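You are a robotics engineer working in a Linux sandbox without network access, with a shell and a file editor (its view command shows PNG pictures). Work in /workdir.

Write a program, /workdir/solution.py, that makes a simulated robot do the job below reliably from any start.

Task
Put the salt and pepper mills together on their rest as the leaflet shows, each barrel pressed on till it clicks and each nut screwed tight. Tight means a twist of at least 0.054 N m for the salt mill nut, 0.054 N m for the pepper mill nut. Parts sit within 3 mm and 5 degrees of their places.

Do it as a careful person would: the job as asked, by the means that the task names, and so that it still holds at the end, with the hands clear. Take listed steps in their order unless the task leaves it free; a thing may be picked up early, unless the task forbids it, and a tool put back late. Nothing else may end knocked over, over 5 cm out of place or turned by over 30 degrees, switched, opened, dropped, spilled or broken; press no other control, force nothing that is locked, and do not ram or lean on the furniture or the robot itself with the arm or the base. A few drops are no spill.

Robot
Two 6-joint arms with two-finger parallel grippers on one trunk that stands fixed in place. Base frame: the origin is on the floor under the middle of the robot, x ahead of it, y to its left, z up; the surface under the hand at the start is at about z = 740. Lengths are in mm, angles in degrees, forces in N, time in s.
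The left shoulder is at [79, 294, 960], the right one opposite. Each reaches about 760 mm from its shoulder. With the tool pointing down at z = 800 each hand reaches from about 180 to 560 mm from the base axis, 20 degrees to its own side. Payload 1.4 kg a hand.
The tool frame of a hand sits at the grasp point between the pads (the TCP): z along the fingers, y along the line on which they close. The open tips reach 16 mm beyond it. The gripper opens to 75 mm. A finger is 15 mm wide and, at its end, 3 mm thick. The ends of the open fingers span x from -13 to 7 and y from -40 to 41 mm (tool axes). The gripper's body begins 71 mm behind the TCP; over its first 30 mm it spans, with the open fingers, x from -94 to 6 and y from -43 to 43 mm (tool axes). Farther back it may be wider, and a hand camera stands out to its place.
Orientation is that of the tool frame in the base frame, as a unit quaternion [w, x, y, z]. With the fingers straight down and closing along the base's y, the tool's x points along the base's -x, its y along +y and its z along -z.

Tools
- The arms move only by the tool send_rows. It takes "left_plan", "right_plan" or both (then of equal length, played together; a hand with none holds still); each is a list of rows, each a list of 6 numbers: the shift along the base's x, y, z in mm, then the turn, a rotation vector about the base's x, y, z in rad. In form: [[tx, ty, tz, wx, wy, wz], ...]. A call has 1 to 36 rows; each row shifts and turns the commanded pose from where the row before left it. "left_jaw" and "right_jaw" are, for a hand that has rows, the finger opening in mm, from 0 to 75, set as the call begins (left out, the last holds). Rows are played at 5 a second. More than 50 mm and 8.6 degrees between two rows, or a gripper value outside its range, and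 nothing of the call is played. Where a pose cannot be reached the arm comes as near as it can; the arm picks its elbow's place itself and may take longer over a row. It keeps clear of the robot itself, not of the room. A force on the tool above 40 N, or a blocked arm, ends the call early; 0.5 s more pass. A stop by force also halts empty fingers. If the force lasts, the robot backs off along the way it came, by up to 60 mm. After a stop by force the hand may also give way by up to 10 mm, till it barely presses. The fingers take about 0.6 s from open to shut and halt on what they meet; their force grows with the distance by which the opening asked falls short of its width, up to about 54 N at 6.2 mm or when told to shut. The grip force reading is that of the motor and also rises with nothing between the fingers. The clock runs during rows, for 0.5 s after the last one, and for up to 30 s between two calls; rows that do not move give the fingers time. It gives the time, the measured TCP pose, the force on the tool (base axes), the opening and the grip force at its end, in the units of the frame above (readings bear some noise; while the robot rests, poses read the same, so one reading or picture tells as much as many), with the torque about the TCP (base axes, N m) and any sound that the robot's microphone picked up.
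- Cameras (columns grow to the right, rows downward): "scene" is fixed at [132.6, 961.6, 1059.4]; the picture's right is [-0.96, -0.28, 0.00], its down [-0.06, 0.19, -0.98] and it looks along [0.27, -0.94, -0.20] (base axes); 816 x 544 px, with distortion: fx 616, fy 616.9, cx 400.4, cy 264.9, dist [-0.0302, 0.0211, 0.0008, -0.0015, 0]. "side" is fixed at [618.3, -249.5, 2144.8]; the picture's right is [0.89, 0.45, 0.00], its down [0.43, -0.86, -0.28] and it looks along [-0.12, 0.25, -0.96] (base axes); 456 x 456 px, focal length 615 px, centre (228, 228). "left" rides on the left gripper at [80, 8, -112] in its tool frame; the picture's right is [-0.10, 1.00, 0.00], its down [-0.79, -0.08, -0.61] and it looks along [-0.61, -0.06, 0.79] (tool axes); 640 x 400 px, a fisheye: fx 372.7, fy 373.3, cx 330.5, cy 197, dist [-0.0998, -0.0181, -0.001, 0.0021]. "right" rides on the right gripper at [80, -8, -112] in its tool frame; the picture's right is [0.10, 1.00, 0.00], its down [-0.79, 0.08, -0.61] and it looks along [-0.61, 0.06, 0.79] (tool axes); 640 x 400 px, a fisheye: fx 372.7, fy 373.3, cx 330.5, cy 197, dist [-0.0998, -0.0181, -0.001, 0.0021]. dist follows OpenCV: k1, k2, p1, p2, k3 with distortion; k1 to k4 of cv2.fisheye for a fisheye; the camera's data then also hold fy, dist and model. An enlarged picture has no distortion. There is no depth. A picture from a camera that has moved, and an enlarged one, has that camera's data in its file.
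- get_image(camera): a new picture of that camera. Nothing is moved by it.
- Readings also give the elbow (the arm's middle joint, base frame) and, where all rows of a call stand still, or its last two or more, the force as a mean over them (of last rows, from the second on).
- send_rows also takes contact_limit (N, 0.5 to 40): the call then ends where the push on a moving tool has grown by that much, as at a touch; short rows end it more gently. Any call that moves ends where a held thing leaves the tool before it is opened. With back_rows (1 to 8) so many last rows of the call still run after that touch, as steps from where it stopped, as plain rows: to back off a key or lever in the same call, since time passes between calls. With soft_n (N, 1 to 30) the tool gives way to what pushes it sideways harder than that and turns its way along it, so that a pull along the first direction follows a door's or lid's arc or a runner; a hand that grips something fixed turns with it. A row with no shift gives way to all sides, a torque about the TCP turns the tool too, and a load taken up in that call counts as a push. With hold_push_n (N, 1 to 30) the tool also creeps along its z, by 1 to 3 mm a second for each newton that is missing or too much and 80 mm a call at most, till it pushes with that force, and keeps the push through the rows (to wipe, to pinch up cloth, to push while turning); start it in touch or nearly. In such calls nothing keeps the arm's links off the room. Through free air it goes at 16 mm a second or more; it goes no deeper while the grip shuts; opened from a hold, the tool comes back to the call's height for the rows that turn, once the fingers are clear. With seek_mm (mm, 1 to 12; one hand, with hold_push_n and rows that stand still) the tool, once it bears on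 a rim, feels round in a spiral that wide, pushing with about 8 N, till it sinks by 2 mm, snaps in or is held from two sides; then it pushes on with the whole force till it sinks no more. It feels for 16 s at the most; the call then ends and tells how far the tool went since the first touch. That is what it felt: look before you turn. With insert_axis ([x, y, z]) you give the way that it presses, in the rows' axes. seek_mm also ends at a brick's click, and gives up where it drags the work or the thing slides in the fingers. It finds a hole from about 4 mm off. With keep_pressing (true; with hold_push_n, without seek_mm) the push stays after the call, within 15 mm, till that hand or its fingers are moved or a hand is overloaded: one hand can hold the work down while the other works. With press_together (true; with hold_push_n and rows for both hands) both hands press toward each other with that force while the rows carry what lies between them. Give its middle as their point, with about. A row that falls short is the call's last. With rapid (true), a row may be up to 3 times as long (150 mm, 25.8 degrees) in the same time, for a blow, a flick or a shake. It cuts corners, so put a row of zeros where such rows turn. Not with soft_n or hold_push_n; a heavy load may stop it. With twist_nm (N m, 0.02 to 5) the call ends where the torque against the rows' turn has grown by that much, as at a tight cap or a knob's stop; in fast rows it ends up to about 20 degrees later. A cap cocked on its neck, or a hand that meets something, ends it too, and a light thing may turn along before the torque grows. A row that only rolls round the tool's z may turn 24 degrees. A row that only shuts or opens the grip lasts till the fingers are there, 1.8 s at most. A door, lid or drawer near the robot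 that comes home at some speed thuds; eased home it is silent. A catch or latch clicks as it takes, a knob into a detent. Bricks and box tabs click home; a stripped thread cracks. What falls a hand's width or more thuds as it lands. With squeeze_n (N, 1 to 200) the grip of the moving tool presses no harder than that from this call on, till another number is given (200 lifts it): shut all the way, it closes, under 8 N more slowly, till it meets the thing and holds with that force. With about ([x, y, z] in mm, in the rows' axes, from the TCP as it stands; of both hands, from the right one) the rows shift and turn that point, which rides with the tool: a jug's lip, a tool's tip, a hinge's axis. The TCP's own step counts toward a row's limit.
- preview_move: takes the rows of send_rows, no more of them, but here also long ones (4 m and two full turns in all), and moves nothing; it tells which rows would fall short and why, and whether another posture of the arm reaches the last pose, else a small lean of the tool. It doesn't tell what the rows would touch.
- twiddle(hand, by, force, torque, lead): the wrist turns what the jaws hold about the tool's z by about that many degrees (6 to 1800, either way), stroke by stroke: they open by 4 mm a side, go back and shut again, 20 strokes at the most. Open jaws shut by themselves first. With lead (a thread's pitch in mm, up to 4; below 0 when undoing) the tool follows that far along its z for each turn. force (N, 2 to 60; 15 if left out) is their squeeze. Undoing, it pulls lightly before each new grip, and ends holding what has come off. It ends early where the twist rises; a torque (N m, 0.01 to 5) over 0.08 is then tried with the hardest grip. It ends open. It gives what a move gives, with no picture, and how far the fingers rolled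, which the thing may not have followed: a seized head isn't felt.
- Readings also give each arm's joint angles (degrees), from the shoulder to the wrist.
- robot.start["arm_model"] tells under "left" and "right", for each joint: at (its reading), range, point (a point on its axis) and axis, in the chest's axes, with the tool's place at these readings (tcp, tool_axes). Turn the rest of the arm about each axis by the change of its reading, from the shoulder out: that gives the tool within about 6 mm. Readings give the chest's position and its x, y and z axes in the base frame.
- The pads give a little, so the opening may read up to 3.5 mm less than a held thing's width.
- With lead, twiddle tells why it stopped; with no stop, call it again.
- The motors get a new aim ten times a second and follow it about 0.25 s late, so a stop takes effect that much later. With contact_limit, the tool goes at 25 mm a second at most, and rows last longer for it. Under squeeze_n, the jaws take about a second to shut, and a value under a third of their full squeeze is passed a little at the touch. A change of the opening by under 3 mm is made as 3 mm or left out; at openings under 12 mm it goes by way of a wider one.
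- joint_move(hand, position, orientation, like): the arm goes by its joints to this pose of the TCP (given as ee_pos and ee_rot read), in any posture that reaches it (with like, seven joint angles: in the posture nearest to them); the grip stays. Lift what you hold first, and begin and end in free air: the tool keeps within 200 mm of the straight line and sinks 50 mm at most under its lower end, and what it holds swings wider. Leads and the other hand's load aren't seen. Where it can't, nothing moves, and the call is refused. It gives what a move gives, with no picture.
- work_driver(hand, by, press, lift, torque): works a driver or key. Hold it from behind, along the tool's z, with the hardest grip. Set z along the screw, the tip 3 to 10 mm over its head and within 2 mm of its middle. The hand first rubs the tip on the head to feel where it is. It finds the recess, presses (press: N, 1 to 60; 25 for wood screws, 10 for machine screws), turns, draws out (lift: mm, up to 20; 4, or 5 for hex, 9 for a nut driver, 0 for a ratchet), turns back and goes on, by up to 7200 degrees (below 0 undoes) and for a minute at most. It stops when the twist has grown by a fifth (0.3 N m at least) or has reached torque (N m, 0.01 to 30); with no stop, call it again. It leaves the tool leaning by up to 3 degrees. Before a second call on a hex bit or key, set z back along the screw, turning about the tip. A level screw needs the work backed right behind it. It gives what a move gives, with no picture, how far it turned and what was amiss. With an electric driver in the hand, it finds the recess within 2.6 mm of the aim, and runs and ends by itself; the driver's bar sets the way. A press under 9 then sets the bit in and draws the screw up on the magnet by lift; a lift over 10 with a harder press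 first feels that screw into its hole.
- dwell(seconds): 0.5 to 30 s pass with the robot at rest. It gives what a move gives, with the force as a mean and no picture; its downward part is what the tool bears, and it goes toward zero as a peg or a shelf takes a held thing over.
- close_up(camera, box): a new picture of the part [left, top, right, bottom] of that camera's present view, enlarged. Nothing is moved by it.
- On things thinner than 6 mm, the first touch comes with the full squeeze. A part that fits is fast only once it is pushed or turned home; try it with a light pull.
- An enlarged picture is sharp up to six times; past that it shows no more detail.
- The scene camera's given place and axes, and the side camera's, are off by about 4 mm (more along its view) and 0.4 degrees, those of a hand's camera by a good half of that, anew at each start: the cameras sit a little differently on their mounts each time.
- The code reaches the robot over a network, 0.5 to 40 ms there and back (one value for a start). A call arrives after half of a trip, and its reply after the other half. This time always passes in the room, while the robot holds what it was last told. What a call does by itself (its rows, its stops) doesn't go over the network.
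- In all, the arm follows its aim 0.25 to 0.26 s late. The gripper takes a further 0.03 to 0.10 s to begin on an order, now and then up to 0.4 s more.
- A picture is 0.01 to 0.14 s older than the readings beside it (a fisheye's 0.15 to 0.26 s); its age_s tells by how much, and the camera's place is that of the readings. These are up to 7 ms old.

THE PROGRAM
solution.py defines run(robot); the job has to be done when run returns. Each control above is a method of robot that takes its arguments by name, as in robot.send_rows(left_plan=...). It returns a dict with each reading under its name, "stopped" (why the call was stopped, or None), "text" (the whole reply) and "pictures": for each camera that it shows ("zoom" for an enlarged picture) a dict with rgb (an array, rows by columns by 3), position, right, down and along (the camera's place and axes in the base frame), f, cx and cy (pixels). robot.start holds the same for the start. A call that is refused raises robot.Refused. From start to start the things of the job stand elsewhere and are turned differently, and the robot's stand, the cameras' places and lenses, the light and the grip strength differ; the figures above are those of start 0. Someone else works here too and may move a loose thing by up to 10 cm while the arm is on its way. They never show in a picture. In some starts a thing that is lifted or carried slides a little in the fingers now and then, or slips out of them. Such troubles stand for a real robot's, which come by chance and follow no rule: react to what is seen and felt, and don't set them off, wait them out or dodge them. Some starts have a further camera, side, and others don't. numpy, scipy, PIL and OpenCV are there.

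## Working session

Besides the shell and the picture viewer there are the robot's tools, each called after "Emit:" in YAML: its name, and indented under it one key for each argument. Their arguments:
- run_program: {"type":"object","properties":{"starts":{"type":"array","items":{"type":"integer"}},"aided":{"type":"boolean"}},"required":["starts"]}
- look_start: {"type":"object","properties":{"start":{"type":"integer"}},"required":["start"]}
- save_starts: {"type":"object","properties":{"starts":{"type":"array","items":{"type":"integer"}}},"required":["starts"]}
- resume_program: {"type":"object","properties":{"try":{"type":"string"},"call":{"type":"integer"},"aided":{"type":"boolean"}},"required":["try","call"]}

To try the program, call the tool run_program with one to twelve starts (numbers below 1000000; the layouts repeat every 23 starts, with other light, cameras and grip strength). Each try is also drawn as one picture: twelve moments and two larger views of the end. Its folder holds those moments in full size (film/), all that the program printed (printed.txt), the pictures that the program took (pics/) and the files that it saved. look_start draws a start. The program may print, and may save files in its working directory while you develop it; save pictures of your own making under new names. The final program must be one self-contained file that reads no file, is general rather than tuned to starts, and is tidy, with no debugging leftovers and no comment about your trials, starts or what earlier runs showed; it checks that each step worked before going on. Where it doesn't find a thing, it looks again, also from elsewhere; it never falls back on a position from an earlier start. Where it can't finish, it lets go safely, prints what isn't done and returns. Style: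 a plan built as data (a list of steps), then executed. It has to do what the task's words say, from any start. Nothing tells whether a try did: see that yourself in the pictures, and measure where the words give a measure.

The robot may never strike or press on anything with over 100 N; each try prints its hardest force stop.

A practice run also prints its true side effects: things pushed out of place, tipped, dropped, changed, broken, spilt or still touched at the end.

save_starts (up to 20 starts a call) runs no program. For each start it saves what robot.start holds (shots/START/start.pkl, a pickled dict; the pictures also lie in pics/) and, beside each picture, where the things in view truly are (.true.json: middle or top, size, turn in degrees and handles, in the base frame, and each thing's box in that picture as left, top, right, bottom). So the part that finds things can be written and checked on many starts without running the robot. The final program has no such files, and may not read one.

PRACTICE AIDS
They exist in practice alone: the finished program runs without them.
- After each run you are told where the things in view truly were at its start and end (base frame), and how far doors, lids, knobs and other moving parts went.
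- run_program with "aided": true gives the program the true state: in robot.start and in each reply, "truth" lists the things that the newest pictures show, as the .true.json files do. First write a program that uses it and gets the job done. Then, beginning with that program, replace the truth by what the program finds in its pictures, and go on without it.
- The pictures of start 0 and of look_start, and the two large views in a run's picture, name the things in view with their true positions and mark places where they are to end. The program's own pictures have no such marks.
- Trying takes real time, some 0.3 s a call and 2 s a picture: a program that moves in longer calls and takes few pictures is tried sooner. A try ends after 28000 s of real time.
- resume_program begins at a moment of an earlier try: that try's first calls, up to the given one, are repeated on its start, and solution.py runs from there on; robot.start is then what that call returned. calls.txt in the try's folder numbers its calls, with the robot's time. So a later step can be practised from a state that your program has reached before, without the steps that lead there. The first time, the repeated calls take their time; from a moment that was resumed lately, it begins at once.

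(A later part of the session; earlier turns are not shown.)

```bash
cd /workdir && cat m/g_planner.py
```

```text
from f_scene import *


# ---------------------------------------------------------------- choosing grasps, places and paths

# Grasps by the lean of the hand and its bearing. The last leans hold the part with the very tips, to reach farther.
USUAL_LEANS, FAR_LEANS = np.r_[-150:151:6, 45:64:6], np.r_[45:61:1.5]
PITCHES, BEARINGS = np.meshgrid(np.r_[USUAL_LEANS, FAR_LEANS] * DEG, np.arange(36) * 10 * DEG, indexing='ij')
SHALLOW = np.repeat([0, 3.5], [len(USUAL_LEANS), len(FAR_LEANS)])[:, None]
GRASPS = tool_turn(BEARINGS, PITCHES) @ shift(*-GRIP_POINT) @ shift(z=-SHALLOW)
TURNS = spin(2, BEARINGS[0])
BODY_HULLS = [PALM_HULL, Hull(box_corners((-75, -30, -190), (-13, 30, -101))), Hull(box_corners((-20, -14, -136), (72, 14, -114)))]
CAMERA_CORNERS = box_corners((-13, -13, -23), (13, 13, 2))
LINK_BALLS = ((2, (-60, 0, 130), 32), (2, (-60, 0, 190), 30), (3, (0, 0, 0), 38), (3, (-55, 0, 74), 40), (3, (0, 0, 74), 38))
SHELF_FRONT, SHELF_TOP = 172, 900
BARE = 0.035
DETOUR = 7.0

BARREL_GRIP, SIDE_GRIP, BACK_OFF = 79, 12, 55

# A place for a part: its pose, the motions that the hand also makes there, the things that the fingers
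# may come close to, and what the rest of the way costs for each of the TURNS of the part.
Place = namedtuple('Place', 'pose motions beside onward')


def grasps(kind):
    """The poses of a hand that holds the part, in the part's axes."""
    return shift(z=np.where(np.abs(PITCHES) < 91 * DEG, *PARTS[kind].grips)) @ GRASPS


def short_of(value, wanted, scale):
    return (np.maximum(wanted - value, 0) / scale) ** 2


def cheapest(turned_costs, place):
    return (turned_costs + place.onward[:, None, None, None]).min(0)


def skins(things):
    return np.concatenate([np.empty((0, 3))] + [carry(thing.pose, thing.shape.skin) for thing in things])


def link_balls(arm, q):
    frames = links(arm.side, q)
    return [(carry(arm.hand.stand() @ frames[k], np.array([centre], float)), radius) for k, centre, radius in LINK_BALLS]


def hand_corners(arm, opening):
    """The corners of the fingers, and those of the rest of the hand."""
    finger = np.concatenate([hull.corners for hull in FINGER_HULLS]) + [0, opening / 2, 0]
    body = [hull.corners for hull in BODY_HULLS] + [carry(arm.camera.local, CAMERA_CORNERS)]
    return np.r_[finger, finger * [1, -1, 1]], np.concatenate(body)


def wires(hulls, step):
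    """Points on the lines between the corners of each hull, one for each cell of this size."""
    lines = [polyline(ends, step / 3).points for corners in hulls for ends in itertools.combinations(corners, 2)]
    points = np.concatenate([*hulls, *lines])
    return points[np.unique(np.round(points / step), axis=0, return_index=True)[1]]


FINGER_WIRES = wires([hull.corners * [1, sign, 1] + [0, 30 * sign, 0] for hull in FINGER_HULLS for sign in (1, -1)], 14)
BODY_WIRES = wires([hull.corners + 10 * np.sign(hull.corners - hull.corners.mean(0)) for hull in BODY_HULLS], 20)
BALL = unit(np.delete(grid(*[[-1, 0, 1]] * 3), 13, axis=0))


def gaps(arm, T, q, opening, points, off_fingers=True):
    """For each pose, the least distance from the arm to the points; off_fingers marks those that count for the fingers."""
    local = carry(inverse(T), points)
    near = ((local - [-10, 0, -85]) ** 2).sum(-1) < 150 ** 2
    X = local[near]
    beside = np.c_[X[:, 0], np.abs(X[:, 1]) - opening / 2, X[:, 2]]
    to_fingers = np.where(np.broadcast_to(off_fingers, near.shape)[near], np.minimum(*(hull.distance(beside) for hull in FINGER_HULLS)), 99)
    to_body = [hull.distance(X) for hull in BODY_HULLS + [Hull(carry(arm.camera.local, CAMERA_CORNERS))]]
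    gap = np.full(near.shape, 50.0)
    gap[near] = np.min([to_fingers] + to_body, axis=0)
    gap, high = gap.min(1, initial=50), points[points[:, 2] > TABLE + 45]
    for centres, radius in link_balls(arm, q):
        gap = np.minimum(gap, cdist(centres[:, 0], high).min(1, initial=999) - radius)
    return gap


class Planner:
    def __init__(self, scene, arms):
        self.scene, self.arms = scene, arms
        self.floor, self.span = 920.0, (-450.0, 450.0)
        self.strangers = np.empty((0, 3))
        self.latest, self.shunned = [], []

    def shun_latest(self):
        """Makes postures like that of the latest route's end dearer, since they led to trouble."""
        self.shunned += self.latest

    def take_stock(self):
        """Opens the space over the table once all parts are found, and notes what else stands there."""
        known, busy = skins(self.scene.things), self.scene.busy
        busy[cdist(TABLE_CELLS[:, :2], known[:, :2]).min(1) < 28] = 0
        cells = TABLE_CELLS[np.isfinite(busy) & (busy > BARE) & (TABLE_CELLS[:, :2] % 20 == 0).all(1)]
        self.strangers = np.concatenate([cells + height * UP for height in (20, 60)])
        self.floor, self.span = TABLE, (min(-450, known[:, 1].min() - 70), max(450, known[:, 1].max() + 70))

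    def obstacles(self, arm, now=False):
        """The things, and points on the other arm: where it is now, or else where it will be."""
        other = next(other for other in self.arms if other is not arm)
        T = other.hand.pose if now or other.held else other.station
        points = [carry(T, np.r_[FINGER_WIRES, BODY_WIRES, carry(other.camera.local, CAMERA_CORNERS)])]
        points += [centre + radius * BALL for centre, radius in link_balls(other, other.hand.readings_for(T)[0])]
        return [thing for thing in self.scene.things if thing is not arm.held], np.concatenate(points)

    def clearance(self, arm, T, q, opening, beside=(), absent=(), now=False):
        """For each pose, the least distance to any thing, the table or the limits of the free space."""
        things, other_arm = self.obstacles(arm, now)
        far = np.r_[skins(thing for thing in things if thing not in [*beside, *absent]), other_arm]
        points = np.r_[far, skins(thing for thing in things if thing in beside and thing not in absent)]
        gap = gaps(arm, T, q, opening, points, np.arange(len(points)) < len(far))
        fingers, body = (carry(T, corners) for corners in hand_corners(arm, opening))
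        x, y, z = np.moveaxis(np.concatenate([fingers + 7 * UP, body], 1), -1, 0)
        limits = [z - self.floor, np.maximum(x - SHELF_FRONT, z - SHELF_TOP), y - self.span[0], self.span[1] - y]
        return np.minimum(gap, np.min(limits, axis=(0, 2)))

    def strain(self, arm, T, opening, beside=(), absent=(), sight=None):
        """A cost for each pose of the hand, infinite where it cannot go; sight is a point that it should see."""
        q, room = arm.hand.readings_for(T)
        cost = np.full(len(T), np.inf)
        able = np.flatnonzero((room > 2 * DEG) & (carry(T, np.concatenate(hand_corners(arm, opening)))[..., 2].min(1) > self.floor - 5))
        if not len(able):
            return cost
        gap = self.clearance(arm, T[able], q[able], opening, beside, absent)
        able, gap = able[gap > 1.5], gap[gap > 1.5]
        T, q = T[able], q[able]
        cost[able] = short_of(room[able], 12 * DEG, 5 * DEG) + short_of(gap, 16, 4.5) + (q[:, 5] / 2.2) ** 2 + (q[:, 4] - np.pi / 2) ** 2
        cost[able] += 2 * (gaps(arm, T, q, opening, self.strangers, False) < 8)
        for posture in (posture for other, posture in self.shunned if other is arm):
            cost[able] += 4 * np.exp(-((q - posture) ** 2).sum(1) / (28 * DEG) ** 2)
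        if sight is not None:
            things, other_arm = self.obstacles(arm)
            points = np.r_[skins(thing for thing in things if thing not in [*beside, *absent]), other_arm]
            eyes = (T @ arm.camera.local)[:, :3, 3]
            for part in (0.2, 0.4, 0.55, 0.7, 0.82):
                cost[able] += 1.4 * (cdist(eyes + part * (sight - eyes), points).min(1, initial=99) < 15)
        return cost

    def strain_at(self, arm, part, place, T):
        """The cost of each pose of a hand that takes the part from the place or brings it there."""
        opening = min(75, PARTS[part.kind].width + 14)
        cost = self.strain(arm, T, opening, [part, *place.beside], [part], carry(place.pose, part.shape.centre[None])[0])
        for motion in place.motions:
            able = np.isfinite(cost)
            cost[able] = np.maximum(cost[able], self.strain(arm, motion @ T[able], opening, [part, *place.beside], [part]))
        return cost + ((np.arccos(np.clip(-T[:, 2, 2], -1, 1)) - 20 * DEG) / (35 * DEG)) ** 2

    def grasp_costs(self, part, place):
        """The cost of each grasp by each arm, with the part at the place."""
        T = (place.pose @ grasps(part.kind)).reshape(-1, 4, 4)
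        costs = np.full((2, len(T)), np.inf)
        sound = np.isfinite(self.grasp_faults(part)).ravel()
        costs[:, sound] = [self.strain_at(arm, part, place, T[sound]) for arm in self.arms]
        return costs.reshape(2, *PITCHES.shape)

    @staticmethod
    def grasp_faults(part):
        """The cost of each grasp as such: the part has to stay off the palm and in sight, and its lugs off the pads."""
        held = inverse(grasps(part.kind)[:, 0])
        gap = np.min([hull.distance(carry(held, part.shape.skin)).min(1) for hull in BODY_HULLS], axis=0)
        bottom = held[:, :3, 3] - camera_mount('left')[:3, 3]
        cost = np.where(gap > 5, short_of(np.arctan2(-bottom[:, 0], bottom[:, 2]), 14 * DEG, 4 * DEG), np.inf)[:, None] + 2 * SHALLOW + 0 * BEARINGS
        if part.kind == 'ring':
            aside = np.abs(wrap(BEARINGS, np.pi))
            cost = cost + np.where(aside < 45 * DEG, (aside / (35 * DEG)) ** 2, 2 * DETOUR)
        return cost

    def free_places(self, part):
        """Places on the bare table where the part can be set down on its way."""
        others = skins(thing for thing in self.scene.things if thing is not part)
        taken = np.r_[others, TABLE_CELLS[self.scene.busy > BARE]]
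        room = cKDTree(taken[:, :2]).query(TABLE_CELLS[:, :2])[0]
        upright, places = part.kind != 'shaft', []
        lying_down = part.kind in ('shaft', 'barrel') or tilt(part.pose) > 25 * DEG
        for resting in part.shape.restings[:upright] + [T for T in part.shape.restings if lying_down and abs(T[2, 2]) < 0.1]:
            wide = np.hypot(*carry(resting, part.shape.skin)[:, :2].T).max()
            for wish in ((330, 0), (450, 0), (560, 0), (330, 200), (330, -200), (470, 230), (470, -230)):
                merit = np.where(room > wide + 14, 1.5 * np.minimum(room, 80) - np.linalg.norm(TABLE_CELLS[:, :2] - wish, axis=1), -np.inf)
                for bearing in np.array([-45, 0, 45] if tilt(resting) > 0.1 else [0]) * DEG:
                    if np.isfinite(merit.max()):
                        T = shift(*TABLE_CELLS[merit.argmax()]) @ spin(2, bearing) @ resting
                        places.append(Place(T, [shift(z=HOVER)], [], None))
        return places

    def turned_costs(self, part, place):
        """The cost of each grasp by each arm, for each of the TURNS of the part at the place."""
        costs = self.grasp_costs(part, place).astype(np.float32)
        return np.stack([np.roll(costs, -k, axis=-1) for k in range(len(TURNS))])

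    def detours(self, part, goal):
        """The stops where the part may be taken anew, and for each grasp what the way on from it then costs."""
        faults, stops = self.grasp_faults(part), self.free_places(part)
        onward, tables = cheapest(self.turned_costs(part, goal), goal), [self.turned_costs(part, stop) for stop in stops]
        for _ in range(3):
            stops = [stop._replace(onward=(costs + faults + onward).min((1, 2, 3)) + DETOUR) for stop, costs in zip(stops, tables)]
            onward = np.min([onward] + [cheapest(costs, stop) for stop, costs in zip(stops, tables)], axis=0)
        return stops, onward

    def plan(self, part, origin, goal):
        """The arm and the grasp for the next leg of the part's way to the goal."""
        first = self.grasp_costs(part, origin) + self.grasp_faults(part)
        total = first + cheapest(self.turned_costs(part, goal), goal)
        if total.min() > DETOUR + 5:
            total = first + self.detours(part, goal)[1]
        if not np.isfinite(total.min()):
            raise Trouble(f'no way is found to bring the {part.kind} to its place')
        which, *grasp = np.unravel_index(total.argmin(), total.shape)
        note('plan', part, self.arms[which], grasp, first[which][tuple(grasp)], total.min())
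        return self.arms[which], grasps(part.kind)[tuple(grasp)]

    def best_turn(self, arm, place):
        """The least cost of going on by way of the place with the part as it sits in the hand, and its pose there."""
        part = arm.held
        poses = place.pose @ TURNS @ spin(2, -part.key)
        costs, able = place.onward.astype(float), np.isfinite(place.onward)
        if able.any():
            costs[able] += self.strain_at(arm, part, place, poses[able] @ inverse(part.local))
        return costs.min(), place, poses[costs.argmin()]

    def choose_place(self, arm, goal):
        """Where the held part goes next, to the goal or to a stop, and its pose there."""
        options = [self.best_turn(arm, goal)]
        if options[0][0] > DETOUR + 5:
            options += [self.best_turn(arm, stop) for stop in self.detours(arm.held, goal)[0]]
        cost, place, T = min(options, key=lambda option: option[0])
        note('place', cost, place is goal, T[:3, 3])
        if not np.isfinite(cost):
            raise Trouble(f'the {arm.held.kind} cannot be brought anywhere as it is held')
        return place, T

    def presser(self, barrel, upright, beside):
        """The arm and the grasp, by the barrel's top, that give way least when they push it down.

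        The pads hold it upright only along the line on which they close, so that should be the way it leans.
        """
        options = shift(z=BARREL_GRIP) @ tool_turn(*grid(BEARINGS[0], np.arange(-6, 55, 6) * DEG).T)
        unheld = np.cross((upright @ options)[:, :3, 1], barrel.pose[:3, 2])[:, 2]
        best = (np.inf, None, None)
        for arm in self.arms:
            places = (upright, barrel.pose, shift(z=HOVER) @ barrel.pose)
            costs = np.max([self.strain(arm, T @ options, 75, beside, sight=barrel.centre) for T in places], axis=0)
            for k in np.flatnonzero(np.isfinite(costs)):
                give = (rises(arm.side, arm.hand.readings_for(upright @ options[k])[0], GRIP_POINT) ** 2 / STIFFNESS).sum()
                best = min(best, (costs[k] + 3 * give + (unheld[k] / (2 * DEG)) ** 2, arm, options[k]), key=lambda option: option[0])
        if best[1] is None:
            raise Trouble('no hand reaches the top of the barrel')
        return best[1:]

    def stroke(self, arm, nut, beside, longest):
        """The merit, the first pose and the angle of the longest easy stroke in which the arm turns the nut clockwise."""
        place = Place(shift(*nut.pose[:3, 3]), [shift(z=25)], beside, None)
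        usable = np.isfinite(self.grasp_faults(nut)[:, 0]) & (np.abs(PITCHES[:, 0] - 15 * DEG) < 40 * DEG) & (SHALLOW[:, 0] == 0)
        T = place.pose @ grasps('nut')[usable]
        costs = self.strain_at(arm, nut, place, T.reshape(-1, 4, 4)).reshape(T.shape[:2]) + self.grasp_faults(nut)[usable]
        steps = np.arange(round(longest / (10 * DEG)) + 1)
        merits = (steps[:, None, None] - 2 * np.maximum.accumulate([np.roll(costs, k, axis=-1) for k in steps]))[3:]
        count, *grasp = np.unravel_index(merits.argmax(), merits.shape)
        return merits.max(), T[tuple(grasp)], (count + 3) * 10 * DEG

    def side_grips(self, arm, head, beside):
        """The easiest poses, with their costs, in which the arm holds the head from the side."""
        yaws, pitches = np.meshgrid(BEARINGS[0, ::2], np.arange(60, 103, 6) * DEG, indexing='ij')
        T = shift(*head.pose[:3, 3] + SIDE_GRIP * UP) @ tool_turn(yaws, pitches) @ shift(*-GRIP_POINT)
        costs = np.maximum(*(self.strain(arm, T.reshape(-1, 4, 4) @ shift(z=-back), 75, beside) for back in (0, BACK_OFF)))
        costs = costs.reshape(yaws.shape) + ((pitches - 92 * DEG) / (18 * DEG)) ** 2
        return [(costs[k].min(), T[k, costs[k].argmin()]) for k in np.argsort(costs.min(1))[:6]]

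    def side_views(self, arm, nut, _):
        """Poses, with their costs, from which the arm sees the nut from the side."""
        bearing = np.arctan2(*(nut.centre - shoulder(arm.side))[1::-1])
        return [self.vantage(arm, nut.pose[:3, 3], 310, bearing + aside * DEG, 50 * DEG) for aside in (-35, 0, 35)]

    def two_hands(self, stations, part, nut, beside, longest):
        """The arm that helps, with its pose, and the arm that turns the nut, with its first pose and its stroke.

        stations gives the poses in which an arm can help at the part.
        """
        options = []
        for helper, turner in (self.arms, self.arms[::-1]):
            for cost, helper.station in stations(helper, part, beside):
                if np.isfinite(cost):
                    merit, T, angle = self.stroke(turner, nut, beside, longest)
                    options.append((merit - 2 * cost, helper, helper.station, turner, T, angle))
            helper.station = parking(helper.side)
        merit, *choice = max(options, key=lambda option: option[0], default=[-np.inf])
        if not np.isfinite(merit):
            raise Hopeless('the hands cannot work at the nut together')
        note('stroke', choice, merit)
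        return choice

    def vantage(self, arm, point, distance, yaw, pitch, across=None):
        """The cost and the pose of a hand whose camera sees the point from about this distance and direction.

        With across, another camera's line of sight, it looks across that line rather than along the yaw.
        """
        options = grid(np.arange(-125, 126, 12.5) * DEG, np.arange(-18, 55, 8) * DEG, distance + np.array([0, 50, 110, 180]))
        ahead = arm.camera.local[:3, 3] + options[:, 2:] * [-np.sin(23 * DEG), 0, np.cos(23 * DEG)]
        T = shift(*point) @ tool_turn(options[:, 0], options[:, 1]) @ shift(*-ahead.T)
        cost = (((options - [yaw, pitch, distance]) / [25 * DEG if across is None else np.pi, 15 * DEG, 70]) ** 2).sum(1)
        if across is not None:
            cost += (unit(point - (T @ arm.camera.local)[:, :3, 3]) @ unit(across) / 0.35) ** 2
        cost += self.strain(arm, T, 75, sight=point)
        able = np.isfinite(cost)
        if able.any():
            cost[able] += short_of(self.clearance(arm, T[able], arm.hand.readings_for(T[able])[0], 75), 30 if across is None else 48, 8)
        return cost.min(), T[cost.argmin()]

    @staticmethod
    def way_up(arm, T, level, back):
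        """Joint angles that draw the hand back along its fingers and raise it to the level, drawing in and leaning no more than it must."""
        q, room = arm.hand.readings_for(T @ shift(z=-back))
        T, corners = (T @ shift(z=-back), [q]) if back and room > 0 else (T, [])
        inward = unit((shoulder(arm.side) - T[:3, 3]) * [1, 1, 0])
        options = grid(np.arange(-40, 241, 20.0), np.arange(0, 51, 10) * DEG)
        options = options[np.argsort(np.abs(options[:, 0]) + 150 * options[:, 1])]
        poses = shift(*(T[:3, 3] + options[:, :1] * inward).T)
        poses[:, :3, :3] = Rotation.from_rotvec(options[:, 1:] * np.cross(UP, inward)).as_matrix() @ T[:3, :3]
        for rise in np.linspace(0, level - T[2, 3], max(0, int((level - T[2, 3]) / 45) + 2))[1:] if level > T[2, 3] else []:
            q, room = arm.hand.readings_for(shift(z=rise) @ poses)
            corners.append(q[(room > 4 * DEG).argmax()])
        return corners

    def route(self, arm, goal, opening):
        """The corners of a joint path to the goal that keeps well clear of everything."""
        options, self.latest = [], [(arm, arm.hand.readings_for(goal)[0])]
        for level, back in [(830, 0), (890, 0), *itertools.product((0, 945, 1000, 1055), (0, 30, 100))]:
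            corners = [*self.way_up(arm, arm.hand.pose, level, back), *self.way_up(arm, goal, level, back)[::-1], arm.joints(goal)]
            q = np.r_[[arm.hand.q], paced(arm.side, np.array([arm.hand.q, *corners]), 14)]
            bends = np.linspace(arm.hand.bend(q[0]), arm.hand.bend(q[-1]), len(q))
            T = arm.hand.stand() @ forward(arm.side, q + bends)
            gap = self.clearance(arm, T, q, opening, now=True)
            if arm.held:
                things, other_arm = self.obstacles(arm, now=True)
                held, shape = T @ arm.held.local, arm.held.shape
                gap = np.minimum(gap, shape.distance(carry(inverse(held), np.r_[skins(things), other_arm])).min(1))
                gap = np.minimum(gap, carry(held, shape.skin)[..., 2].min(1) - TABLE)
            ends = [gap[k] + 0.3 * np.linalg.norm(T[:, :3, 3] - T[k, :3, 3], axis=1) for k in (0, -1)]
            shortfall = (np.minimum(np.minimum(*ends), 28) - gap).max()
            if gap.min() > min(3, gap[0] - 2.5, gap[-1] - 2.5):
                crossing = (gaps(arm, T, q, opening, self.strangers) < 20).mean()
                options.append((len(q) / 25 + (max(shortfall, 0) / 5) ** 2 + 8 * crossing, corners))
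        if not options:
            raise NoPath(f'no free path is found for the {arm.side} arm')
        return min(options, key=lambda option: option[0])[1]
```

```bash
cd /workdir && sed -n 1,370p m/h_job.py
```

```text
from g_planner import *


# ---------------------------------------------------------------- the work

SURVEY = [(x, y, pitch) for y, order in ((120, 1), (370, -1))
          for x, pitch in ((280, -10), (390, 2), (470, 15), (500, 28))[::order]]
LOOK_ABOVE = 22
LAG, TOUCH = 3.5, 3.0
FIRST_STROKE, NUT_JAW, OVER_NUT = 90 * DEG, 42, 22
TIGHT, SURE_TWIST = 54, 130
ATTEMPTS = 10


class Mill:
    def __init__(self, name, x):
        self.name, self.recess = name, shift(x, 9.5, 13)
        self.parts, self.presses = {}, 0
        self.clicked = self.latched = self.snug = self.tight = False


class Job:
    def __init__(self, robot):
        belief = Belief()
        self.arms = [Arm(robot, belief, side) for side in ('right', 'left')]
        self.scene = Scene(belief, self.arms)
        self.planner = Planner(self.scene, self.arms)
        self.mills = {'salt': Mill('salt', -50), 'pepper': Mill('pepper', 50)}
        self.calibrated = self.looked_over = False

    @property
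    def rest(self):
        return self.scene.of_kind('rest')[0]

    # -- getting about

    def other(self, arm):
        return self.arms[arm is self.arms[0]]

    def travel(self, arm, T, jaw=None):
        """Goes to the pose once the other arm is out of the way."""
        other = self.other(arm)
        if not other.parked and not other.held:
            try:
                self.park(other)
            except NoPath:
                self.park(arm)
                self.park(other)
        self.go(arm, T, jaw)

    def go(self, arm, T, jaw=None):
        """Goes to the pose, and only there sets the fingers."""
        new_jaw = jaw is not None and abs(min(jaw, 75) - arm.jaw) > 1
        arm.move(self.planner.route(arm, T, arm.opening), still=0 if new_jaw else 2)
        if new_jaw:
            arm.hold(3, jaw=jaw)
        arm.rebase(0.5)

    def park(self, arm):
        self.go(arm, parking(arm.side))
        arm.parked = True

    # -- finding the things

    def sees(self, arm, thing):
        """Looks at a thing, and farther round if it is not just where it is believed to be."""
        if self.scene.look(arm, thing) != [False]:
            return True
        around = np.concatenate([thing.corners + 25 * step for step in np.r_[np.eye(3), -np.eye(3)]])
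        return self.scene.look(arm, thing, frame=around, doubt=3) == [True]

    def see(self, arm, thing):
        """Looks at a thing that has to be there. If it is gone, it or what it stands in is lost."""
        if self.sees(arm, thing):
            return
        if thing is not arm.held:
            carried_off = isinstance(thing.parent, Thing) and thing.parent.kind == 'holder' and not self.sees(arm, thing.parent)
            self.lose(thing.parent if carried_off else thing)
        raise Trouble(f'the {thing.kind} is not where it should be')

    def lose(self, thing):
        self.unseat(thing)
        self.scene.lose(thing)

    def survey_poses(self):
        views = []
        for arm, (x, y, pitch) in itertools.product(self.arms, SURVEY):
            back, lean = grid([0, 15, 30], [0, 4, 8, 12]).T
            poses = shift(x - back, -y * SIDES[arm.side], 970) @ tool_turn(0, (pitch + lean) * DEG)
            views.append((arm, poses[arm.reaches(poses).argmax()]))
        return views

    def view_of(self, point, distance, aside=0.0):
        """The arm and its pose that see the point best, from this far aside of straight on."""
        options = []
        for arm in self.arms:
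            bearing = np.arctan2(*(point - shoulder(arm.side))[1::-1])
            cost, T = self.planner.vantage(arm, point, distance, bearing + aside, 15 * DEG)
            options.append((cost + arm.parked, arm, T))
        return min(options, key=lambda option: option[0])[1:]

    def views_round(self, place):
        """Views of the table that begin with the place and then spread from it."""
        place = np.r_[place[:2], TABLE]
        spots = grid([300, 480, 660], np.arange(-440, 441, 220), [TABLE])
        yield self.view_of(place, 340)
        yield self.view_of(place, 340, 50 * DEG * np.sign(place[1]))
        for aside in (0, -45 * DEG):
            for spot in sorted(spots, key=lambda spot: np.linalg.norm(spot - place)):
                yield self.view_of(spot, 360, aside * np.sign(spot[1] + 1))

    def seek(self, thing):
        """Finds a lost thing again: in the mill over which it was lost, or else on the table."""
        last = thing.centre
        for mill in self.mills.values():
            if thing.kind in PARTS and thing.kind not in mill.parts and self.on_mill(mill, last):
                self.scene.add(thing.kind, None, thing.pose, thing.doubt, thing.doubt)
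                self.seat(mill, thing)
                arm, T = self.view_of(thing.centre, 200)
                self.travel(arm, T, 75)
                if self.sees(arm, thing) and max(thing.supports, default=0) > 0.5:
                    return
                self.lose(thing)
        restings = [(thing.kind, resting) for resting in thing.shape.restings]
        for count, (arm, T) in enumerate(self.views_round(last)):
            self.travel(arm, T, 75)
            self.scene.scan(arm, restings, 0.55 if count < 17 else 0.42)
            if thing not in self.scene.lost:
                thing.doubt = thing.doubt + thing.shape.round * spread(3, 3, 3, 4, 4, 0)
                return
        raise Hopeless(f'the {thing.kind} cannot be found again')

    def has_rest(self):
        return bool(self.scene.of_kind('rest'))

    def find_rest(self):
        for arm in self.arms:
            self.go(arm, shift(300, -300 * SIDES[arm.side], 980) @ tool_turn(0, 0), 75)
            self.scene.see_fingers(arm)
        near_first = sorted(self.survey_poses(), key=lambda view: (abs(view[1][1, 3]), abs(view[1][0, 3] - 380) // 60))
        for arm, T in itertools.chain(near_first, self.views_round(np.array([450, 0]))):
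            self.travel(arm, T)
            self.scene.scan(arm, [('rest', np.eye(4))], 0.6)
            if self.has_rest():
                return
        raise Hopeless('the rest is not found')

    def calibrate(self):
        """Each hand looks at the rest from three sides, which shows how its arm truly stands."""
        for arm in sorted(self.arms, key=lambda arm: arm.parked):
            bearing = np.arctan2(*(self.rest.centre - shoulder(arm.side))[1::-1])
            for yaw, pitch in ((-35, 20), (0, 0), (35, 20)):
                self.travel(arm, self.planner.vantage(arm, self.rest.centre, 330, bearing + yaw * DEG, pitch * DEG)[1])
                self.see(arm, self.rest)
            self.scene.see_fingers(arm)
        self.calibrated = True

    def missing(self):
        """The kinds of which too few are known beyond doubt."""
        return [kind for kind, count in COUNTS.items()
                if sum(max(thing.supports, default=0) > (kind != 'shaft') * 0.55 for thing in self.scene.of_kind(kind)) < count]

    def find_parts(self):
        for arm, T in sorted(self.survey_poses(), key=lambda view: view[0].parked):
            self.travel(arm, T)
            self.scene.scan(arm, USUAL_RESTINGS)
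        for arm, T in itertools.islice(self.views_round(np.array([450, 0])), 2, None):
            if not self.missing():
                break
            self.travel(arm, T)
            self.scene.scan(arm, [(kind, resting) for kind in self.missing() for resting in SHAPES[kind].restings])
        note('things', self)
        for kind, count in COUNTS.items():
            found = sorted(self.scene.of_kind(kind), key=lambda thing: -np.mean(thing.supports or [0]))
            if len(found) < count:
                raise Hopeless(f'a {kind} is not found')
            self.scene.decoys += found[count:]
        self.scene.things = [thing for thing in self.scene.things if thing not in self.scene.decoys]
        self.planner.take_stock()
        self.scene.sorting = False

    def choose_part(self, mill, kind):
        """The part of this kind that belongs to the mill: the paler one is the salt mill's."""
        pair = sorted(self.scene.of_kind(kind), key=lambda thing: thing.tone)
        free = [thing for thing in pair if all(thing is not other.parts.get(kind) for other in self.mills.values())]
        return mill.parts.get(kind) or free[-1 if mill.name == 'salt' else 0]

    # -- taking and setting down

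    def come_down_on(self, arm, part, grasp):
        """Puts the open fingers round the part; False if that has to be planned anew."""
        planned = part.keyed_pose @ grasp
        self.travel(arm, shift(z=HOVER) @ planned, PARTS[part.kind].width + (22 if part.kind == 'barrel' else 16))
        self.see(arm, part)
        turn = part.key if part.kind == 'ring' else heading(inverse(part.pose) @ planned @ inverse(grasp))
        grasp = spin(2, turn) @ grasp
        change = step_between(planned, part.pose @ grasp)
        if np.linalg.norm(change[:3]) > 6 or np.linalg.norm(change[3:]) > 8 * DEG:
            return False
        arm.glide(shift(z=14) @ part.pose @ grasp)
        arm.rebase()
        self.see(arm, part)
        arm.glide(shift(z=3) @ part.pose @ grasp, 6)
        arm.rebase()
        arm.play([arm.joints(part.pose @ grasp)])
        arm.settle(part.pose @ grasp)
        return True

    def grip(self, arm, part):
        arm.hold(6, jaw=0, squeeze_n=32)
        note('grip', arm, part)
        if not arm.has(part):
            self.lose(part)
            raise Trouble(f'the {part.kind} is not between the fingers')
        self.unseat(part)
        part.hang_on(arm.hand)
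        at_pads = inverse(part.local) @ shift(*GRIP_POINT)
        part.loosen(turned(at_pads, spread(0.5, 3, 0.3, 2, 0.7, 0.7)))
        for along in (-8, 8):
            part.confine(arm.hand, (at_pads[2, 3] + along) * UP, 1, 0, 0.15)
        part.doubt = turned(at_pads, spread(2.5, 0.3, 2.5, 1, 5, 1)) + spread(0, 0, 10 * (part.kind == 'shaft'), 0, 0, 0)
        if part.kind == 'shaft' and arm.opening < 6.8:
            part.feel_key(arm.hand.pose[:3, 1])
        arm.held = part

    def lift(self, arm):
        """Raises the held part straight up, till it is clear of what it stood in or on."""
        part = arm.held
        own, others = skins([part]), skins(thing for thing in self.scene.things if thing is not part)
        under = others[cdist(others[:, :2], np.r_[own, [part.centre]][:, :2]).min(1) < 10]
        clear = max(under[:, 2].max(initial=0) + 14, TABLE + 28)
        if own[:, 2].min() < clear:
            T = shift(z=clear - own[:, 2].min()) @ arm.hand.pose
            if arm.reaches(T):
                arm.glide(T, 8)
            else:
                arm.move(self.planner.way_up(arm, arm.hand.pose, T[2, 3], 0), 8)

    def let_go(self, arm):
        arm.relax()
        arm.open(arm.opening + 15)
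        arm.held = None

    def lower(self, arm, pose_at, entry, bottom):
        """Lowers the held part, steering it until it is at the entry; True if it meets something above the bottom.

        pose_at(height) is the part's way. It is counted in heights above the place where the part belongs.
        Where the part stays behind, the hand pushes rather than asks for more, since a soft arm would stray sideways.
        """
        part, pauses, push = arm.held, 0, 0.0
        height = asked = self.height(part, pose_at)
        while height > bottom:
            off = np.linalg.norm((part.pose[:3, 3] - pose_at(height)[:3, 3])[:2])
            far = entry - height > 16 and asked - max(bottom, 0) > 20 and not push
            if push:
                asked = height - LAG
            elif entry + 0.5 < height < entry + 4 and off > 1.1 and pauses < 4:
                pauses += 1
            else:
                asked = max(bottom, 0) + 10 if far else min(asked, height + 1) - (2.5 if height < entry + 9 else 5)
            if far:
                arm.glide(pose_at(asked) @ inverse(part.local), contact_limit=9)
            else:
                arm.play([arm.joints(pose_at(asked) @ inverse(part.local), push, part.local[:3, 3])])
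            before, height = height, self.height(part, pose_at)
            note('lower', arm, asked, pose_at(asked) @ inverse(part.local), push)
            if push >= TOUCH and before - height < 1:
                return True
            if height - asked > LAG - bool(push) and before - height < 1:
                push += 1
            else:
                if (height > entry + 0.5 or far) and not push:
                    arm.rebase(0.6, arm.joints(pose_at(height) @ inverse(part.local)))
                push = 0.0
        return False

    @staticmethod
    def height(part, pose_at):
        return part.pose[2, 3] - pose_at(0)[2, 3]

    def wiggle(self, arm, pose_at, twist):
        """Rubs the held part round on what it has met, turning it to and fro; True if it sinks."""
        part = arm.held
        start = self.height(part, pose_at)
        for size in (0.4, 0.7, 1):
            turns = np.linspace(0, 4 * np.pi, 17)[1:]
            path = [shift(*(5.5 * size * np.array([np.cos(a), np.sin(a)]))) @ pose_at(start - 2) @ spin(2, size * twist * np.sin(a / 2))
                    for a in turns]
            arm.play([arm.joints(T @ inverse(part.local), 1.5, part.local[:3, 3]) for T in [*path, pose_at(start - 2)]])
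            note('wiggle', arm, start, self.height(part, pose_at))
            if self.height(part, pose_at) < start - 2:
                return True
        return False

    def set_down(self, arm, T):
        part = arm.held
        self.travel(arm, shift(z=HOVER) @ T @ inverse(part.local))
        self.sees(arm, part)
        arm.glide(shift(z=12) @ T @ inverse(part.local))
        arm.rebase()
        self.lower(arm, lambda height: shift(z=height) @ T, 5, -1)
        self.let_go(arm)
        T = self.scene.laid(part.kind, part.pose)
        part.reset(None, T, lying(T, 2, 2))
        part.doubt = lying(T, 8, 6)
        if tilt(T) > 0.1:
            part.forget_key()
        arm.glide(shift(z=HOVER) @ arm.hand.pose)
        self.see(arm, part)

    def put_aside(self, arm):
        """Sets the held part down at the free place that is easiest to reach."""
        stops = [stop._replace(onward=np.zeros(len(TURNS))) for stop in self.planner.free_places(arm.held)]
        self.set_down(arm, min((self.planner.best_turn(arm, stop) for stop in stops), key=lambda option: option[0])[2])

    def empty_hands(self, but=None):
        for arm in self.arms:
            if arm.held not in (None, but):
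                self.put_aside(arm)

    # -- building the mills

    def seat_pose(self, mill, kind):
        """Where the part belongs, turned as its key asks."""
        guide = {'ring': 'foot', 'head': 'shaft'}.get(kind)
        T = self.rest.pose @ mill.recess @ shift(z=PARTS[kind].seat)
        return shift(*T[:3, 3]) @ spin(2, heading(mill.parts[guide].keyed_pose) if guide else 0.0)

    def on_mill(self, mill, point):
        return np.linalg.norm((point - self.seat_pose(mill, 'foot')[:3, 3])[:2]) < 40

    def standing(self, mill):
        return [self.rest, *mill.parts.values()]

    @staticmethod
    def approach(kind):
        """The height above its seat at which the part is brought over the mill."""
        handling = PARTS[kind]
        return LOOK_ABOVE + (handling.entries[0][0] if kind in ('foot', 'shaft') else SHAFT_TIP - handling.seat)

    def goal(self, mill, kind):
        handling, T = PARTS[kind], self.seat_pose(mill, kind)
        onward = np.zeros(len(TURNS))
        motions = shift(z=np.array([0.5, 1]) * (self.approach(kind) + 10 - handling.slides))
        if kind in ('ring', 'head'):
            onward[np.abs(wrap(BEARINGS[0], SHAPES[kind].key_period)) > 0.01] = np.inf
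        if kind == 'foot':
            out = min((T[:3, 3] - shoulder(side) for side in SIDES), key=np.linalg.norm)
            onward = (wrap(BEARINGS[0] - np.arctan2(out[1], out[0]), np.pi) / (40 * DEG)) ** 2
        if kind == 'nut':
            motions = [motions[-1], *swung(T[:3, 3], -FIRST_STROKE * np.array([1 / 3, 2 / 3, 1]))]
        return Place(shift(z=handling.slides) @ T, motions, self.standing(mill), onward)

    def on_axis(self, mill, part, guide, turn, height):
        """The upright pose of the part at a height above its seat, on the axis of the guide."""
        seat = self.seat_pose(mill, part.kind)
        axis = self.rest.pose @ mill.recess if guide == 'rest' else mill.parts[guide].pose
        place = axis[:3, 3] + axis[:3, 2] * (seat[2, 3] + height - axis[2, 3]) / axis[2, 2]
        if part.kind in ('ring', 'head'):
            turn += wrap(heading(seat) - part.key - turn, part.shape.key_period)
        return shift(*place) @ spin(2, turn)

    def watchers(self, arm, point):
        """Brings the idle hand to where it sees the point from the side of the working one, if it can."""
        idle = self.other(arm)
        bearing = np.arctan2(*(point - shoulder(idle.side))[1::-1])
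        cost, T = self.planner.vantage(idle, point, 300, bearing, 40 * DEG, across=point - arm.camera.pose[:3, 3])
        note('watch', idle, cost, T, point, arm)
        if cost > 40:
            return []
```

```bash
cd /workdir && sed -n 371,720p m/h_job.py
```

```text
        try:
            self.go(idle, T, 75)
        except NoPath:
            return []
        return [idle]

    def line_up(self, arm, watchers, mill, guide, turn, height):
        """Brings the held part over the guide, by pictures that show both."""
        part, below = arm.held, self.rest if guide == 'rest' else mill.parts[guide]
        for _ in range(3):
            around = carry(part.pose, box_corners((-28, -28, -42), (28, 28, min(55, part.shape.height))))
            answers = [self.scene.look(eye, part, below, frame=around) for eye in [arm, *watchers]]
            for thing, seen in zip((part, below), zip(*answers)):
                if False in seen and True not in seen:
                    self.see(arm, thing)
            T = self.on_axis(mill, part, guide, turn, height) @ inverse(part.local)
            note('line_up', arm, T, part)
            miss = step_between(T @ part.local, part.pose)
            if np.linalg.norm(miss[:2]) < 2.5 and np.linalg.norm(miss[3:]) < 3 * DEG:
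                return
            arm.glide(T, 4)
            arm.rebase(0.6)

    def insert(self, arm, mill, turn):
        part = arm.held
        entries, slides = PARTS[part.kind].entries, PARTS[part.kind].slides
        top = self.approach(part.kind)
        self.travel(arm, self.on_axis(mill, part, entries[0][1], turn, top + 6) @ inverse(part.local))
        if part.kind == 'foot':
            self.see(arm, self.rest)
        if part.kind in ('ring', 'barrel'):
            self.line_up(arm, [], mill, 'shaft', turn, top)
            arm.glide(self.on_axis(mill, part, 'foot', turn, entries[0][0] + 16) @ inverse(part.local), contact_limit=9)
            arm.rebase(0.6)
        watchers = self.watchers(arm, part.pose[:3, 3] - 10 * UP)
        arm.clicked = False
        for (entry, guide), (next_entry, next_guide) in itertools.pairwise([*entries, (None, None)]):
            height = max(self.height(part, lambda _: self.seat_pose(mill, part.kind)), entry + 9)
            self.line_up(arm, watchers, mill, guide, turn, min(top, height))

            def pose_at(height):
                return self.on_axis(mill, part, guide, turn, height)

            bottom = next_entry + 11 if next_guide else slides - 2.5 if part.kind == 'sleeve' else -1
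            while self.lower(arm, pose_at, entry, bottom) and self.height(part, pose_at) > slides:
                on_loose_shaft = guide == 'shaft' and 'collar' not in mill.parts and self.height(part, pose_at) > entry - 5
                if on_loose_shaft or not self.wiggle(arm, pose_at, {'ring': 8 * DEG, 'head': 20 * DEG}.get(part.kind, 0)):
                    raise Trouble(f'the {part.kind} is held up {self.height(part, pose_at):.0f} mm above its seat')
        note('met', arm, self.height(part, pose_at))
        if part.kind == 'nut':
            self.swing(arm, part.pose[:3, 3], arm.hand.pose, FIRST_STROKE, 3)
        mill.clicked |= part.kind == 'barrel' and arm.clicked
        height = self.height(part, pose_at) if part.kind in ('barrel', 'nut') else 0.0
        self.let_go(arm)
        self.seat(mill, part, max(height, 0))
        arm.glide(shift(z=22) @ arm.hand.pose)
        if True not in [self.scene.look(eye, part)[0] for eye in [*watchers, arm]]:
            self.see(arm, part)
        note('seated', self, mill, part)

    def seat(self, mill, part, height=0.0):
        """From now on the part is taken to be in the mill, at this height above its seat."""
        base = mill.parts.get('foot', self.rest)
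        local = mill.recess if base is self.rest else shift(z=PARTS[part.kind].seat + height)
        local = local @ spin(2, heading(inverse(base.pose @ local) @ part.pose))
        play = 0.6 if base is self.rest else 0.3
        lean = 0.8 if part.kind == 'shaft' else 4 if part.kind == 'barrel' and not mill.clicked else 2
        part.reset(base, local, spread(play, play, 0.5 + bool(height), 0.4, 0.4, 0))
        part.doubt = spread(play + 0.3, play + 0.3, 2 if part.kind == 'shaft' else 4, lean, lean, 0)
        mill.parts[part.kind] = part

    def unseat(self, part):
        for mill in self.mills.values():
            if mill.parts.get(part.kind) is part:
                del mill.parts[part.kind]

    def above_seat(self, mill, kind):
        """How far the part was last seen above its seat; infinite if it is not on the mill's axis."""
        if kind not in mill.parts:
            return np.inf
        T = inverse(self.seat_pose(mill, kind)) @ mill.parts[kind].pose
        return T[2, 3] if np.hypot(*T[:2, 3]) < 4.5 and tilt(T) < (12 if kind == 'barrel' else 4.5) * DEG else np.inf

    def is_fitted(self, mill, kind):
        """Whether the part was seen in its place, or the next one has gone on over it."""
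        mill, kinds = self.mills[mill], list(PARTS)
        covered = kind in mill.parts and any(later in mill.parts for later in kinds[kinds.index(kind) + 1:])
        return covered or self.above_seat(mill, kind) < (PARTS[kind].slides if kind in ('barrel', 'nut') else 2.4)

    def fit_part(self, mill, kind):
        """Does one leg of a part's way: to the mill, or to a stop where it is taken anew."""
        mill = self.mills[mill]
        part, goal = self.choose_part(mill, kind), self.goal(mill, kind)
        self.empty_hands(but=part)
        arm = next((arm for arm in self.arms if arm.held), None)
        if arm is None:
            origin = Place(part.keyed_pose, [shift(z=HOVER)], [part.parent] if part.parent else [], None)
            if kind in mill.parts:
                origin = goal._replace(pose=part.keyed_pose)
            arm, grasp = self.planner.plan(part, origin, goal)
            if not self.come_down_on(arm, part, grasp):
                return
            self.grip(arm, part)
        self.lift(arm)
        if not self.sees(arm, part):
            return self.put_aside(arm)
        place, T = self.planner.choose_place(arm, goal)
        if place is goal:
            self.insert(arm, mill, heading(T))
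        else:
            self.set_down(arm, T)

    def press_barrel(self, mill):
        """Grips the barrel by its top, sets it upright and pushes it down till it clicks.

        One that clicks in askew is pressed once more; one that will not click is set onto its catches anew.
        """
        mill = self.mills[mill]
        barrel, had_clicked = mill.parts['barrel'], mill.clicked
        self.empty_hands()

        def upright():
            height = 9 if mill.presses % 3 == 2 and not had_clicked else self.above_seat(mill, 'barrel')
            return self.on_axis(mill, barrel, 'foot', heading(barrel.pose), height)

        arm, grasp = self.planner.presser(barrel, upright(), self.standing(mill))
        if not self.come_down_on(arm, barrel, grasp) or not self.is_fitted(mill.name, 'barrel'):
            return
        arm.hold(6, jaw=0, squeeze_n=200)
        if not arm.has(barrel):
            raise Trouble('the top of the barrel is not between the fingers')
        arm.clicked = False
        try:
            self.press(arm, upright() @ inverse(barrel.pose) @ arm.hand.pose)
        finally:
            mill.presses, mill.clicked, mill.latched = mill.presses + 1, had_clicked or arm.clicked, had_clicked
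            self.seat(mill, barrel, 0 if mill.clicked else np.clip(self.above_seat(mill, 'barrel'), 0, 8))
        self.let_go(arm)
        arm.glide(shift(z=HOVER) @ arm.hand.pose)
        self.see(arm, barrel)
        mill.clicked = self.above_seat(mill, 'barrel') < (3.5 if mill.clicked else 1.5)
        mill.latched = mill.clicked and (had_clicked or tilt(barrel.pose) < 1.1 * DEG)
        note('seated', self, mill, barrel)

    @staticmethod
    def press(arm, T):
        """Pushes down from the pose, harder and harder till just after a click, and steers against straying sideways."""
        arm.glide(T, 3)
        steer = np.zeros(3)
        for push in range(2, 31, 2):
            clicked = arm.clicked
            arm.play([arm.joints(shift(*steer) @ T, push, np.zeros(3))])
            miss, lag = arm.miss(T), np.linalg.norm((arm.sent - arm.hand.pose)[:3, 3])
            note('press', push, miss, tw(step_between(T, arm.hand.pose))[3:], arm.wrench, 'lag', lag.round(), steer[:2])
            astray = np.hypot(*miss[:2])
            if clicked or astray > 7.5 or miss[2] < -16 or lag > 112:
                return
            steer[:2] -= unit(miss[:2]) * max(astray - 1.5, 0)

    @staticmethod
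    def swing(arm, centre, T, angle, push):
        """Swings the hand from the pose T clockwise round the upright line through the centre, pushing down."""
        with suppress(Slip):
            arm.move([arm.joints(P, push) for P in swung(centre, np.linspace(0, -angle, 16)) @ T], 44, 1)

    def stroke(self, arm, nut, on_nut, angle, squeeze):
        """Comes down on the nut, turns it and goes back to over it; gives the twist at the end of the turn in N mm."""
        centre = nut.pose[:3, 3]
        T = shift(*centre) @ on_nut
        arm.glide(T, 8)
        arm.settle(T)
        arm.hold(6, jaw=0, squeeze_n=squeeze)
        if not arm.has(nut):
            raise Trouble('the nut is not between the fingers')
        self.swing(arm, centre, T, angle, 1.5)
        loaded, done = arm.wrench[5], heading(arm.hand.pose @ inverse(T))
        arm.open(NUT_JAW)
        twist = loaded - max(arm.wrench[5], 0)
        note('turned', f'sq {squeeze} by {-done / DEG:.0f} Mz {loaded:.0f} {arm.wrench[5]:.0f}', arm.miss(swung(centre, done) @ T), truth(centre, 4)[-260:] if STATE.get('truth') else '')
        arm.move([arm.joints(P) for P in shift(z=OVER_NUT) @ swung(centre, np.linspace(done, 0, 8)) @ T], 44)
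        arm.rebase(0.5)
        return twist

    def run_down_nut(self, mill):
        """Screws the nut down onto the head while the other hand watches the gap close."""
        mill = self.mills[mill]
        head, nut = mill.parts['head'], mill.parts['nut']
        self.clear_hands()
        watcher, view, arm, T, angle = self.planner.two_hands(self.planner.side_views, nut, nut, self.standing(mill), 150 * DEG)
        on_nut = shift(*-nut.pose[:3, 3]) @ T
        self.go(watcher, view, 75)
        self.see(watcher, head)
        self.go(arm, shift(z=OVER_NUT) @ T, NUT_JAW)
        self.see(arm, nut)
        least, in_vain = np.inf, 0.0
        while True:
            nut.loosen(spread(0.1, 0.1, 0.7, 0.1, 0.1, 0))
            for eye in (watcher, arm):
                seen = self.scene.look(eye, head, nut, doubt=0)
            if seen[1] is False:
                self.see(arm, nut)
            gap = (inverse(head.pose) @ nut.pose)[2, 3] - head.shape.height
            note('gap', round(gap, 2))
            if gap < least - 0.3:
                least, in_vain = gap, 0.0
            if gap < 0.3 or in_vain > 400 * DEG:
                break
            self.stroke(arm, nut, on_nut, angle, 10)
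            in_vain += angle
        if gap > 1.5:
            raise Trouble('the nut does not go down')
        mill.snug = True

    def reach_round(self, arm, head, T):
        """Puts the open fingers round the head from the side."""
        on_head = shift(*-head.pose[:3, 3]) @ T
        self.travel(arm, T @ shift(z=-BACK_OFF), 75)
        for back in (22, 0):
            self.see(arm, head)
            T = shift(*head.pose[:3, 3]) @ on_head @ shift(z=-back)
            arm.glide(T, 6)
            arm.rebase()
        arm.settle(T, tolerance=0.8)

    def tighten_nut(self, mill):
        """One hand holds the head. The other turns the nut till it slips in the fingers, twice, at well over the twist asked for."""
        mill = self.mills[mill]
        head, nut = mill.parts['head'], mill.parts['nut']
        self.clear_hands()
        holder, hold, arm, T, angle = self.planner.two_hands(self.planner.side_grips, head, nut, self.standing(mill), 60 * DEG)
        on_nut = shift(*-nut.pose[:3, 3]) @ T
        self.reach_round(holder, head, hold)
        holder.hold(6, jaw=0, squeeze_n=32)
        if not holder.has(head):
            raise Trouble('the head is not between the fingers')
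        mill.parts['foot'].loosen(spread(0.4, 0.4, 0.1, 0.5, 0.5, 0))
        self.go(arm, shift(z=OVER_NUT) @ shift(*nut.pose[:3, 3]) @ on_nut, NUT_JAW)
        self.see(arm, nut)
        squeeze, twists = 24, []
        while not mill.tight and len(twists) < 20:
            twists.append(self.stroke(arm, nut, on_nut, angle, squeeze))
            mill.tight = len(twists) > 1 and min(twists[-2:]) > SURE_TWIST
            if twists[-1] <= SURE_TWIST:
                squeeze = min(squeeze + (9 if twists[-1] > TIGHT else 2), 54)
            self.scene.look(arm, nut, doubt=0)
        self.park(arm)
        holder.open(75)
        holder.glide(holder.hand.pose @ shift(z=-BACK_OFF))
        mill.parts['foot'].loosen(spread(0.4, 0.4, 0.1, 0.5, 0.5, 0))
        self.see(holder, head)
        note('seated', self, mill, nut)

    def look_over(self):
        """A last look, which shows that both mills still stand as they were built."""
        for mill in self.mills.values():
            arm, T = self.view_of(mill.parts['head'].centre, 260)
            self.travel(arm, T, 75)
            for kind in ('head', 'nut'):
                self.see(arm, mill.parts[kind])
        self.looked_over = True

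    # -- troubles

    def recover(self, afresh):
        """Takes the load off the hands, sees what they still hold, and finds again what was lost.

        afresh asks that what is held be put aside, so that it is taken anew.
        """
        for arm in self.arms:
            if not arm.parked:
                arm.relax()
                arm.hold(2)
                if arm.held and not arm.has(arm.held):
                    self.lose(arm.held)
                    arm.held = None
                if arm.held:
                    self.lift(arm)
                elif not arm.jaw:
                    self.let_go(arm)
        if afresh or self.scene.lost:
            self.empty_hands()
        while self.scene.lost:
            self.seek(self.scene.lost[0])

    def clear_hands(self):
        self.empty_hands()
        lower = min(self.arms, key=lambda arm: arm.hand.pose[2, 3] + 1000 * arm.parked)
        if not lower.parked:
            self.travel(lower, parking(lower.side))
            lower.parked = True

    def undone(self, plan):
        return [step for step in plan if not step.check(self, *step.arguments)]

    def work(self, plan):
        """Works at the first step that is not done, till all are; if one cannot be done, gives the reason."""
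        tries, troubles, troubled, reason = Counter(), Counter(), False, None
        while self.undone(plan):
            step = self.undone(plan)[0]
            note('step', self, step, tries[step])
            if not tries[step]:
                reason, self.planner.shunned = 'it did not come out right', []
            tries[step] += 1
            if tries[step] > ATTEMPTS:
                return reason
            try:
                if troubled:
                    self.recover(afresh=troubles[step] % 3 == 2)
                    troubled = False
                    step = self.undone(plan)[0]
                step.action(self, *step.arguments)
            except Hopeless as end:
                return str(end)
            except Trouble as trouble:
                note('TROUBLE', trouble)
                self.planner.shun_latest()
                reason, troubled = str(trouble), True
                troubles[step] += 1


Step = namedtuple('Step', 'words action check arguments')
FINISHES = {'barrel': [('press home', Job.press_barrel, lambda job, mill: job.mills[mill].latched)],
            'nut': [('screw down', Job.run_down_nut, lambda job, mill: job.mills[mill].snug),
                    ('tighten', Job.tighten_nut, lambda job, mill: job.mills[mill].tight)]}
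PLAN = [Step('find the rest', Job.find_rest, Job.has_rest, ()),
        Step('calibrate the arms', Job.calibrate, lambda job: job.calibrated, ()),
        Step('find the parts', Job.find_parts, lambda job: not job.scene.sorting, ())]
for kind, mill in itertools.product(PARTS, ('salt', 'pepper')):
    PLAN.append(Step(f"fit the {mill} mill's {kind}", Job.fit_part, Job.is_fitted, (mill, kind)))
    for verb, action, check in FINISHES.get(kind, []):
        PLAN.append(Step(f"{verb} the {mill} mill's {kind}", action, check, (mill,)))
PLAN.append(Step('look the mills over', Job.look_over, lambda job: job.looked_over, ()))
PLAN.append(Step('take the hands away', Job.clear_hands, lambda job: all(arm.parked and not arm.held for arm in job.arms), ()))


def run(robot):
    job = Job(robot)
    reason = job.work(PLAN)
    if reason:
        job.work(PLAN[-1:])
        print(f'Stopped because {reason}. Not done:', '; '.join(step.words for step in job.undone(PLAN)))
    else:
        print('Both mills are put together.')
```

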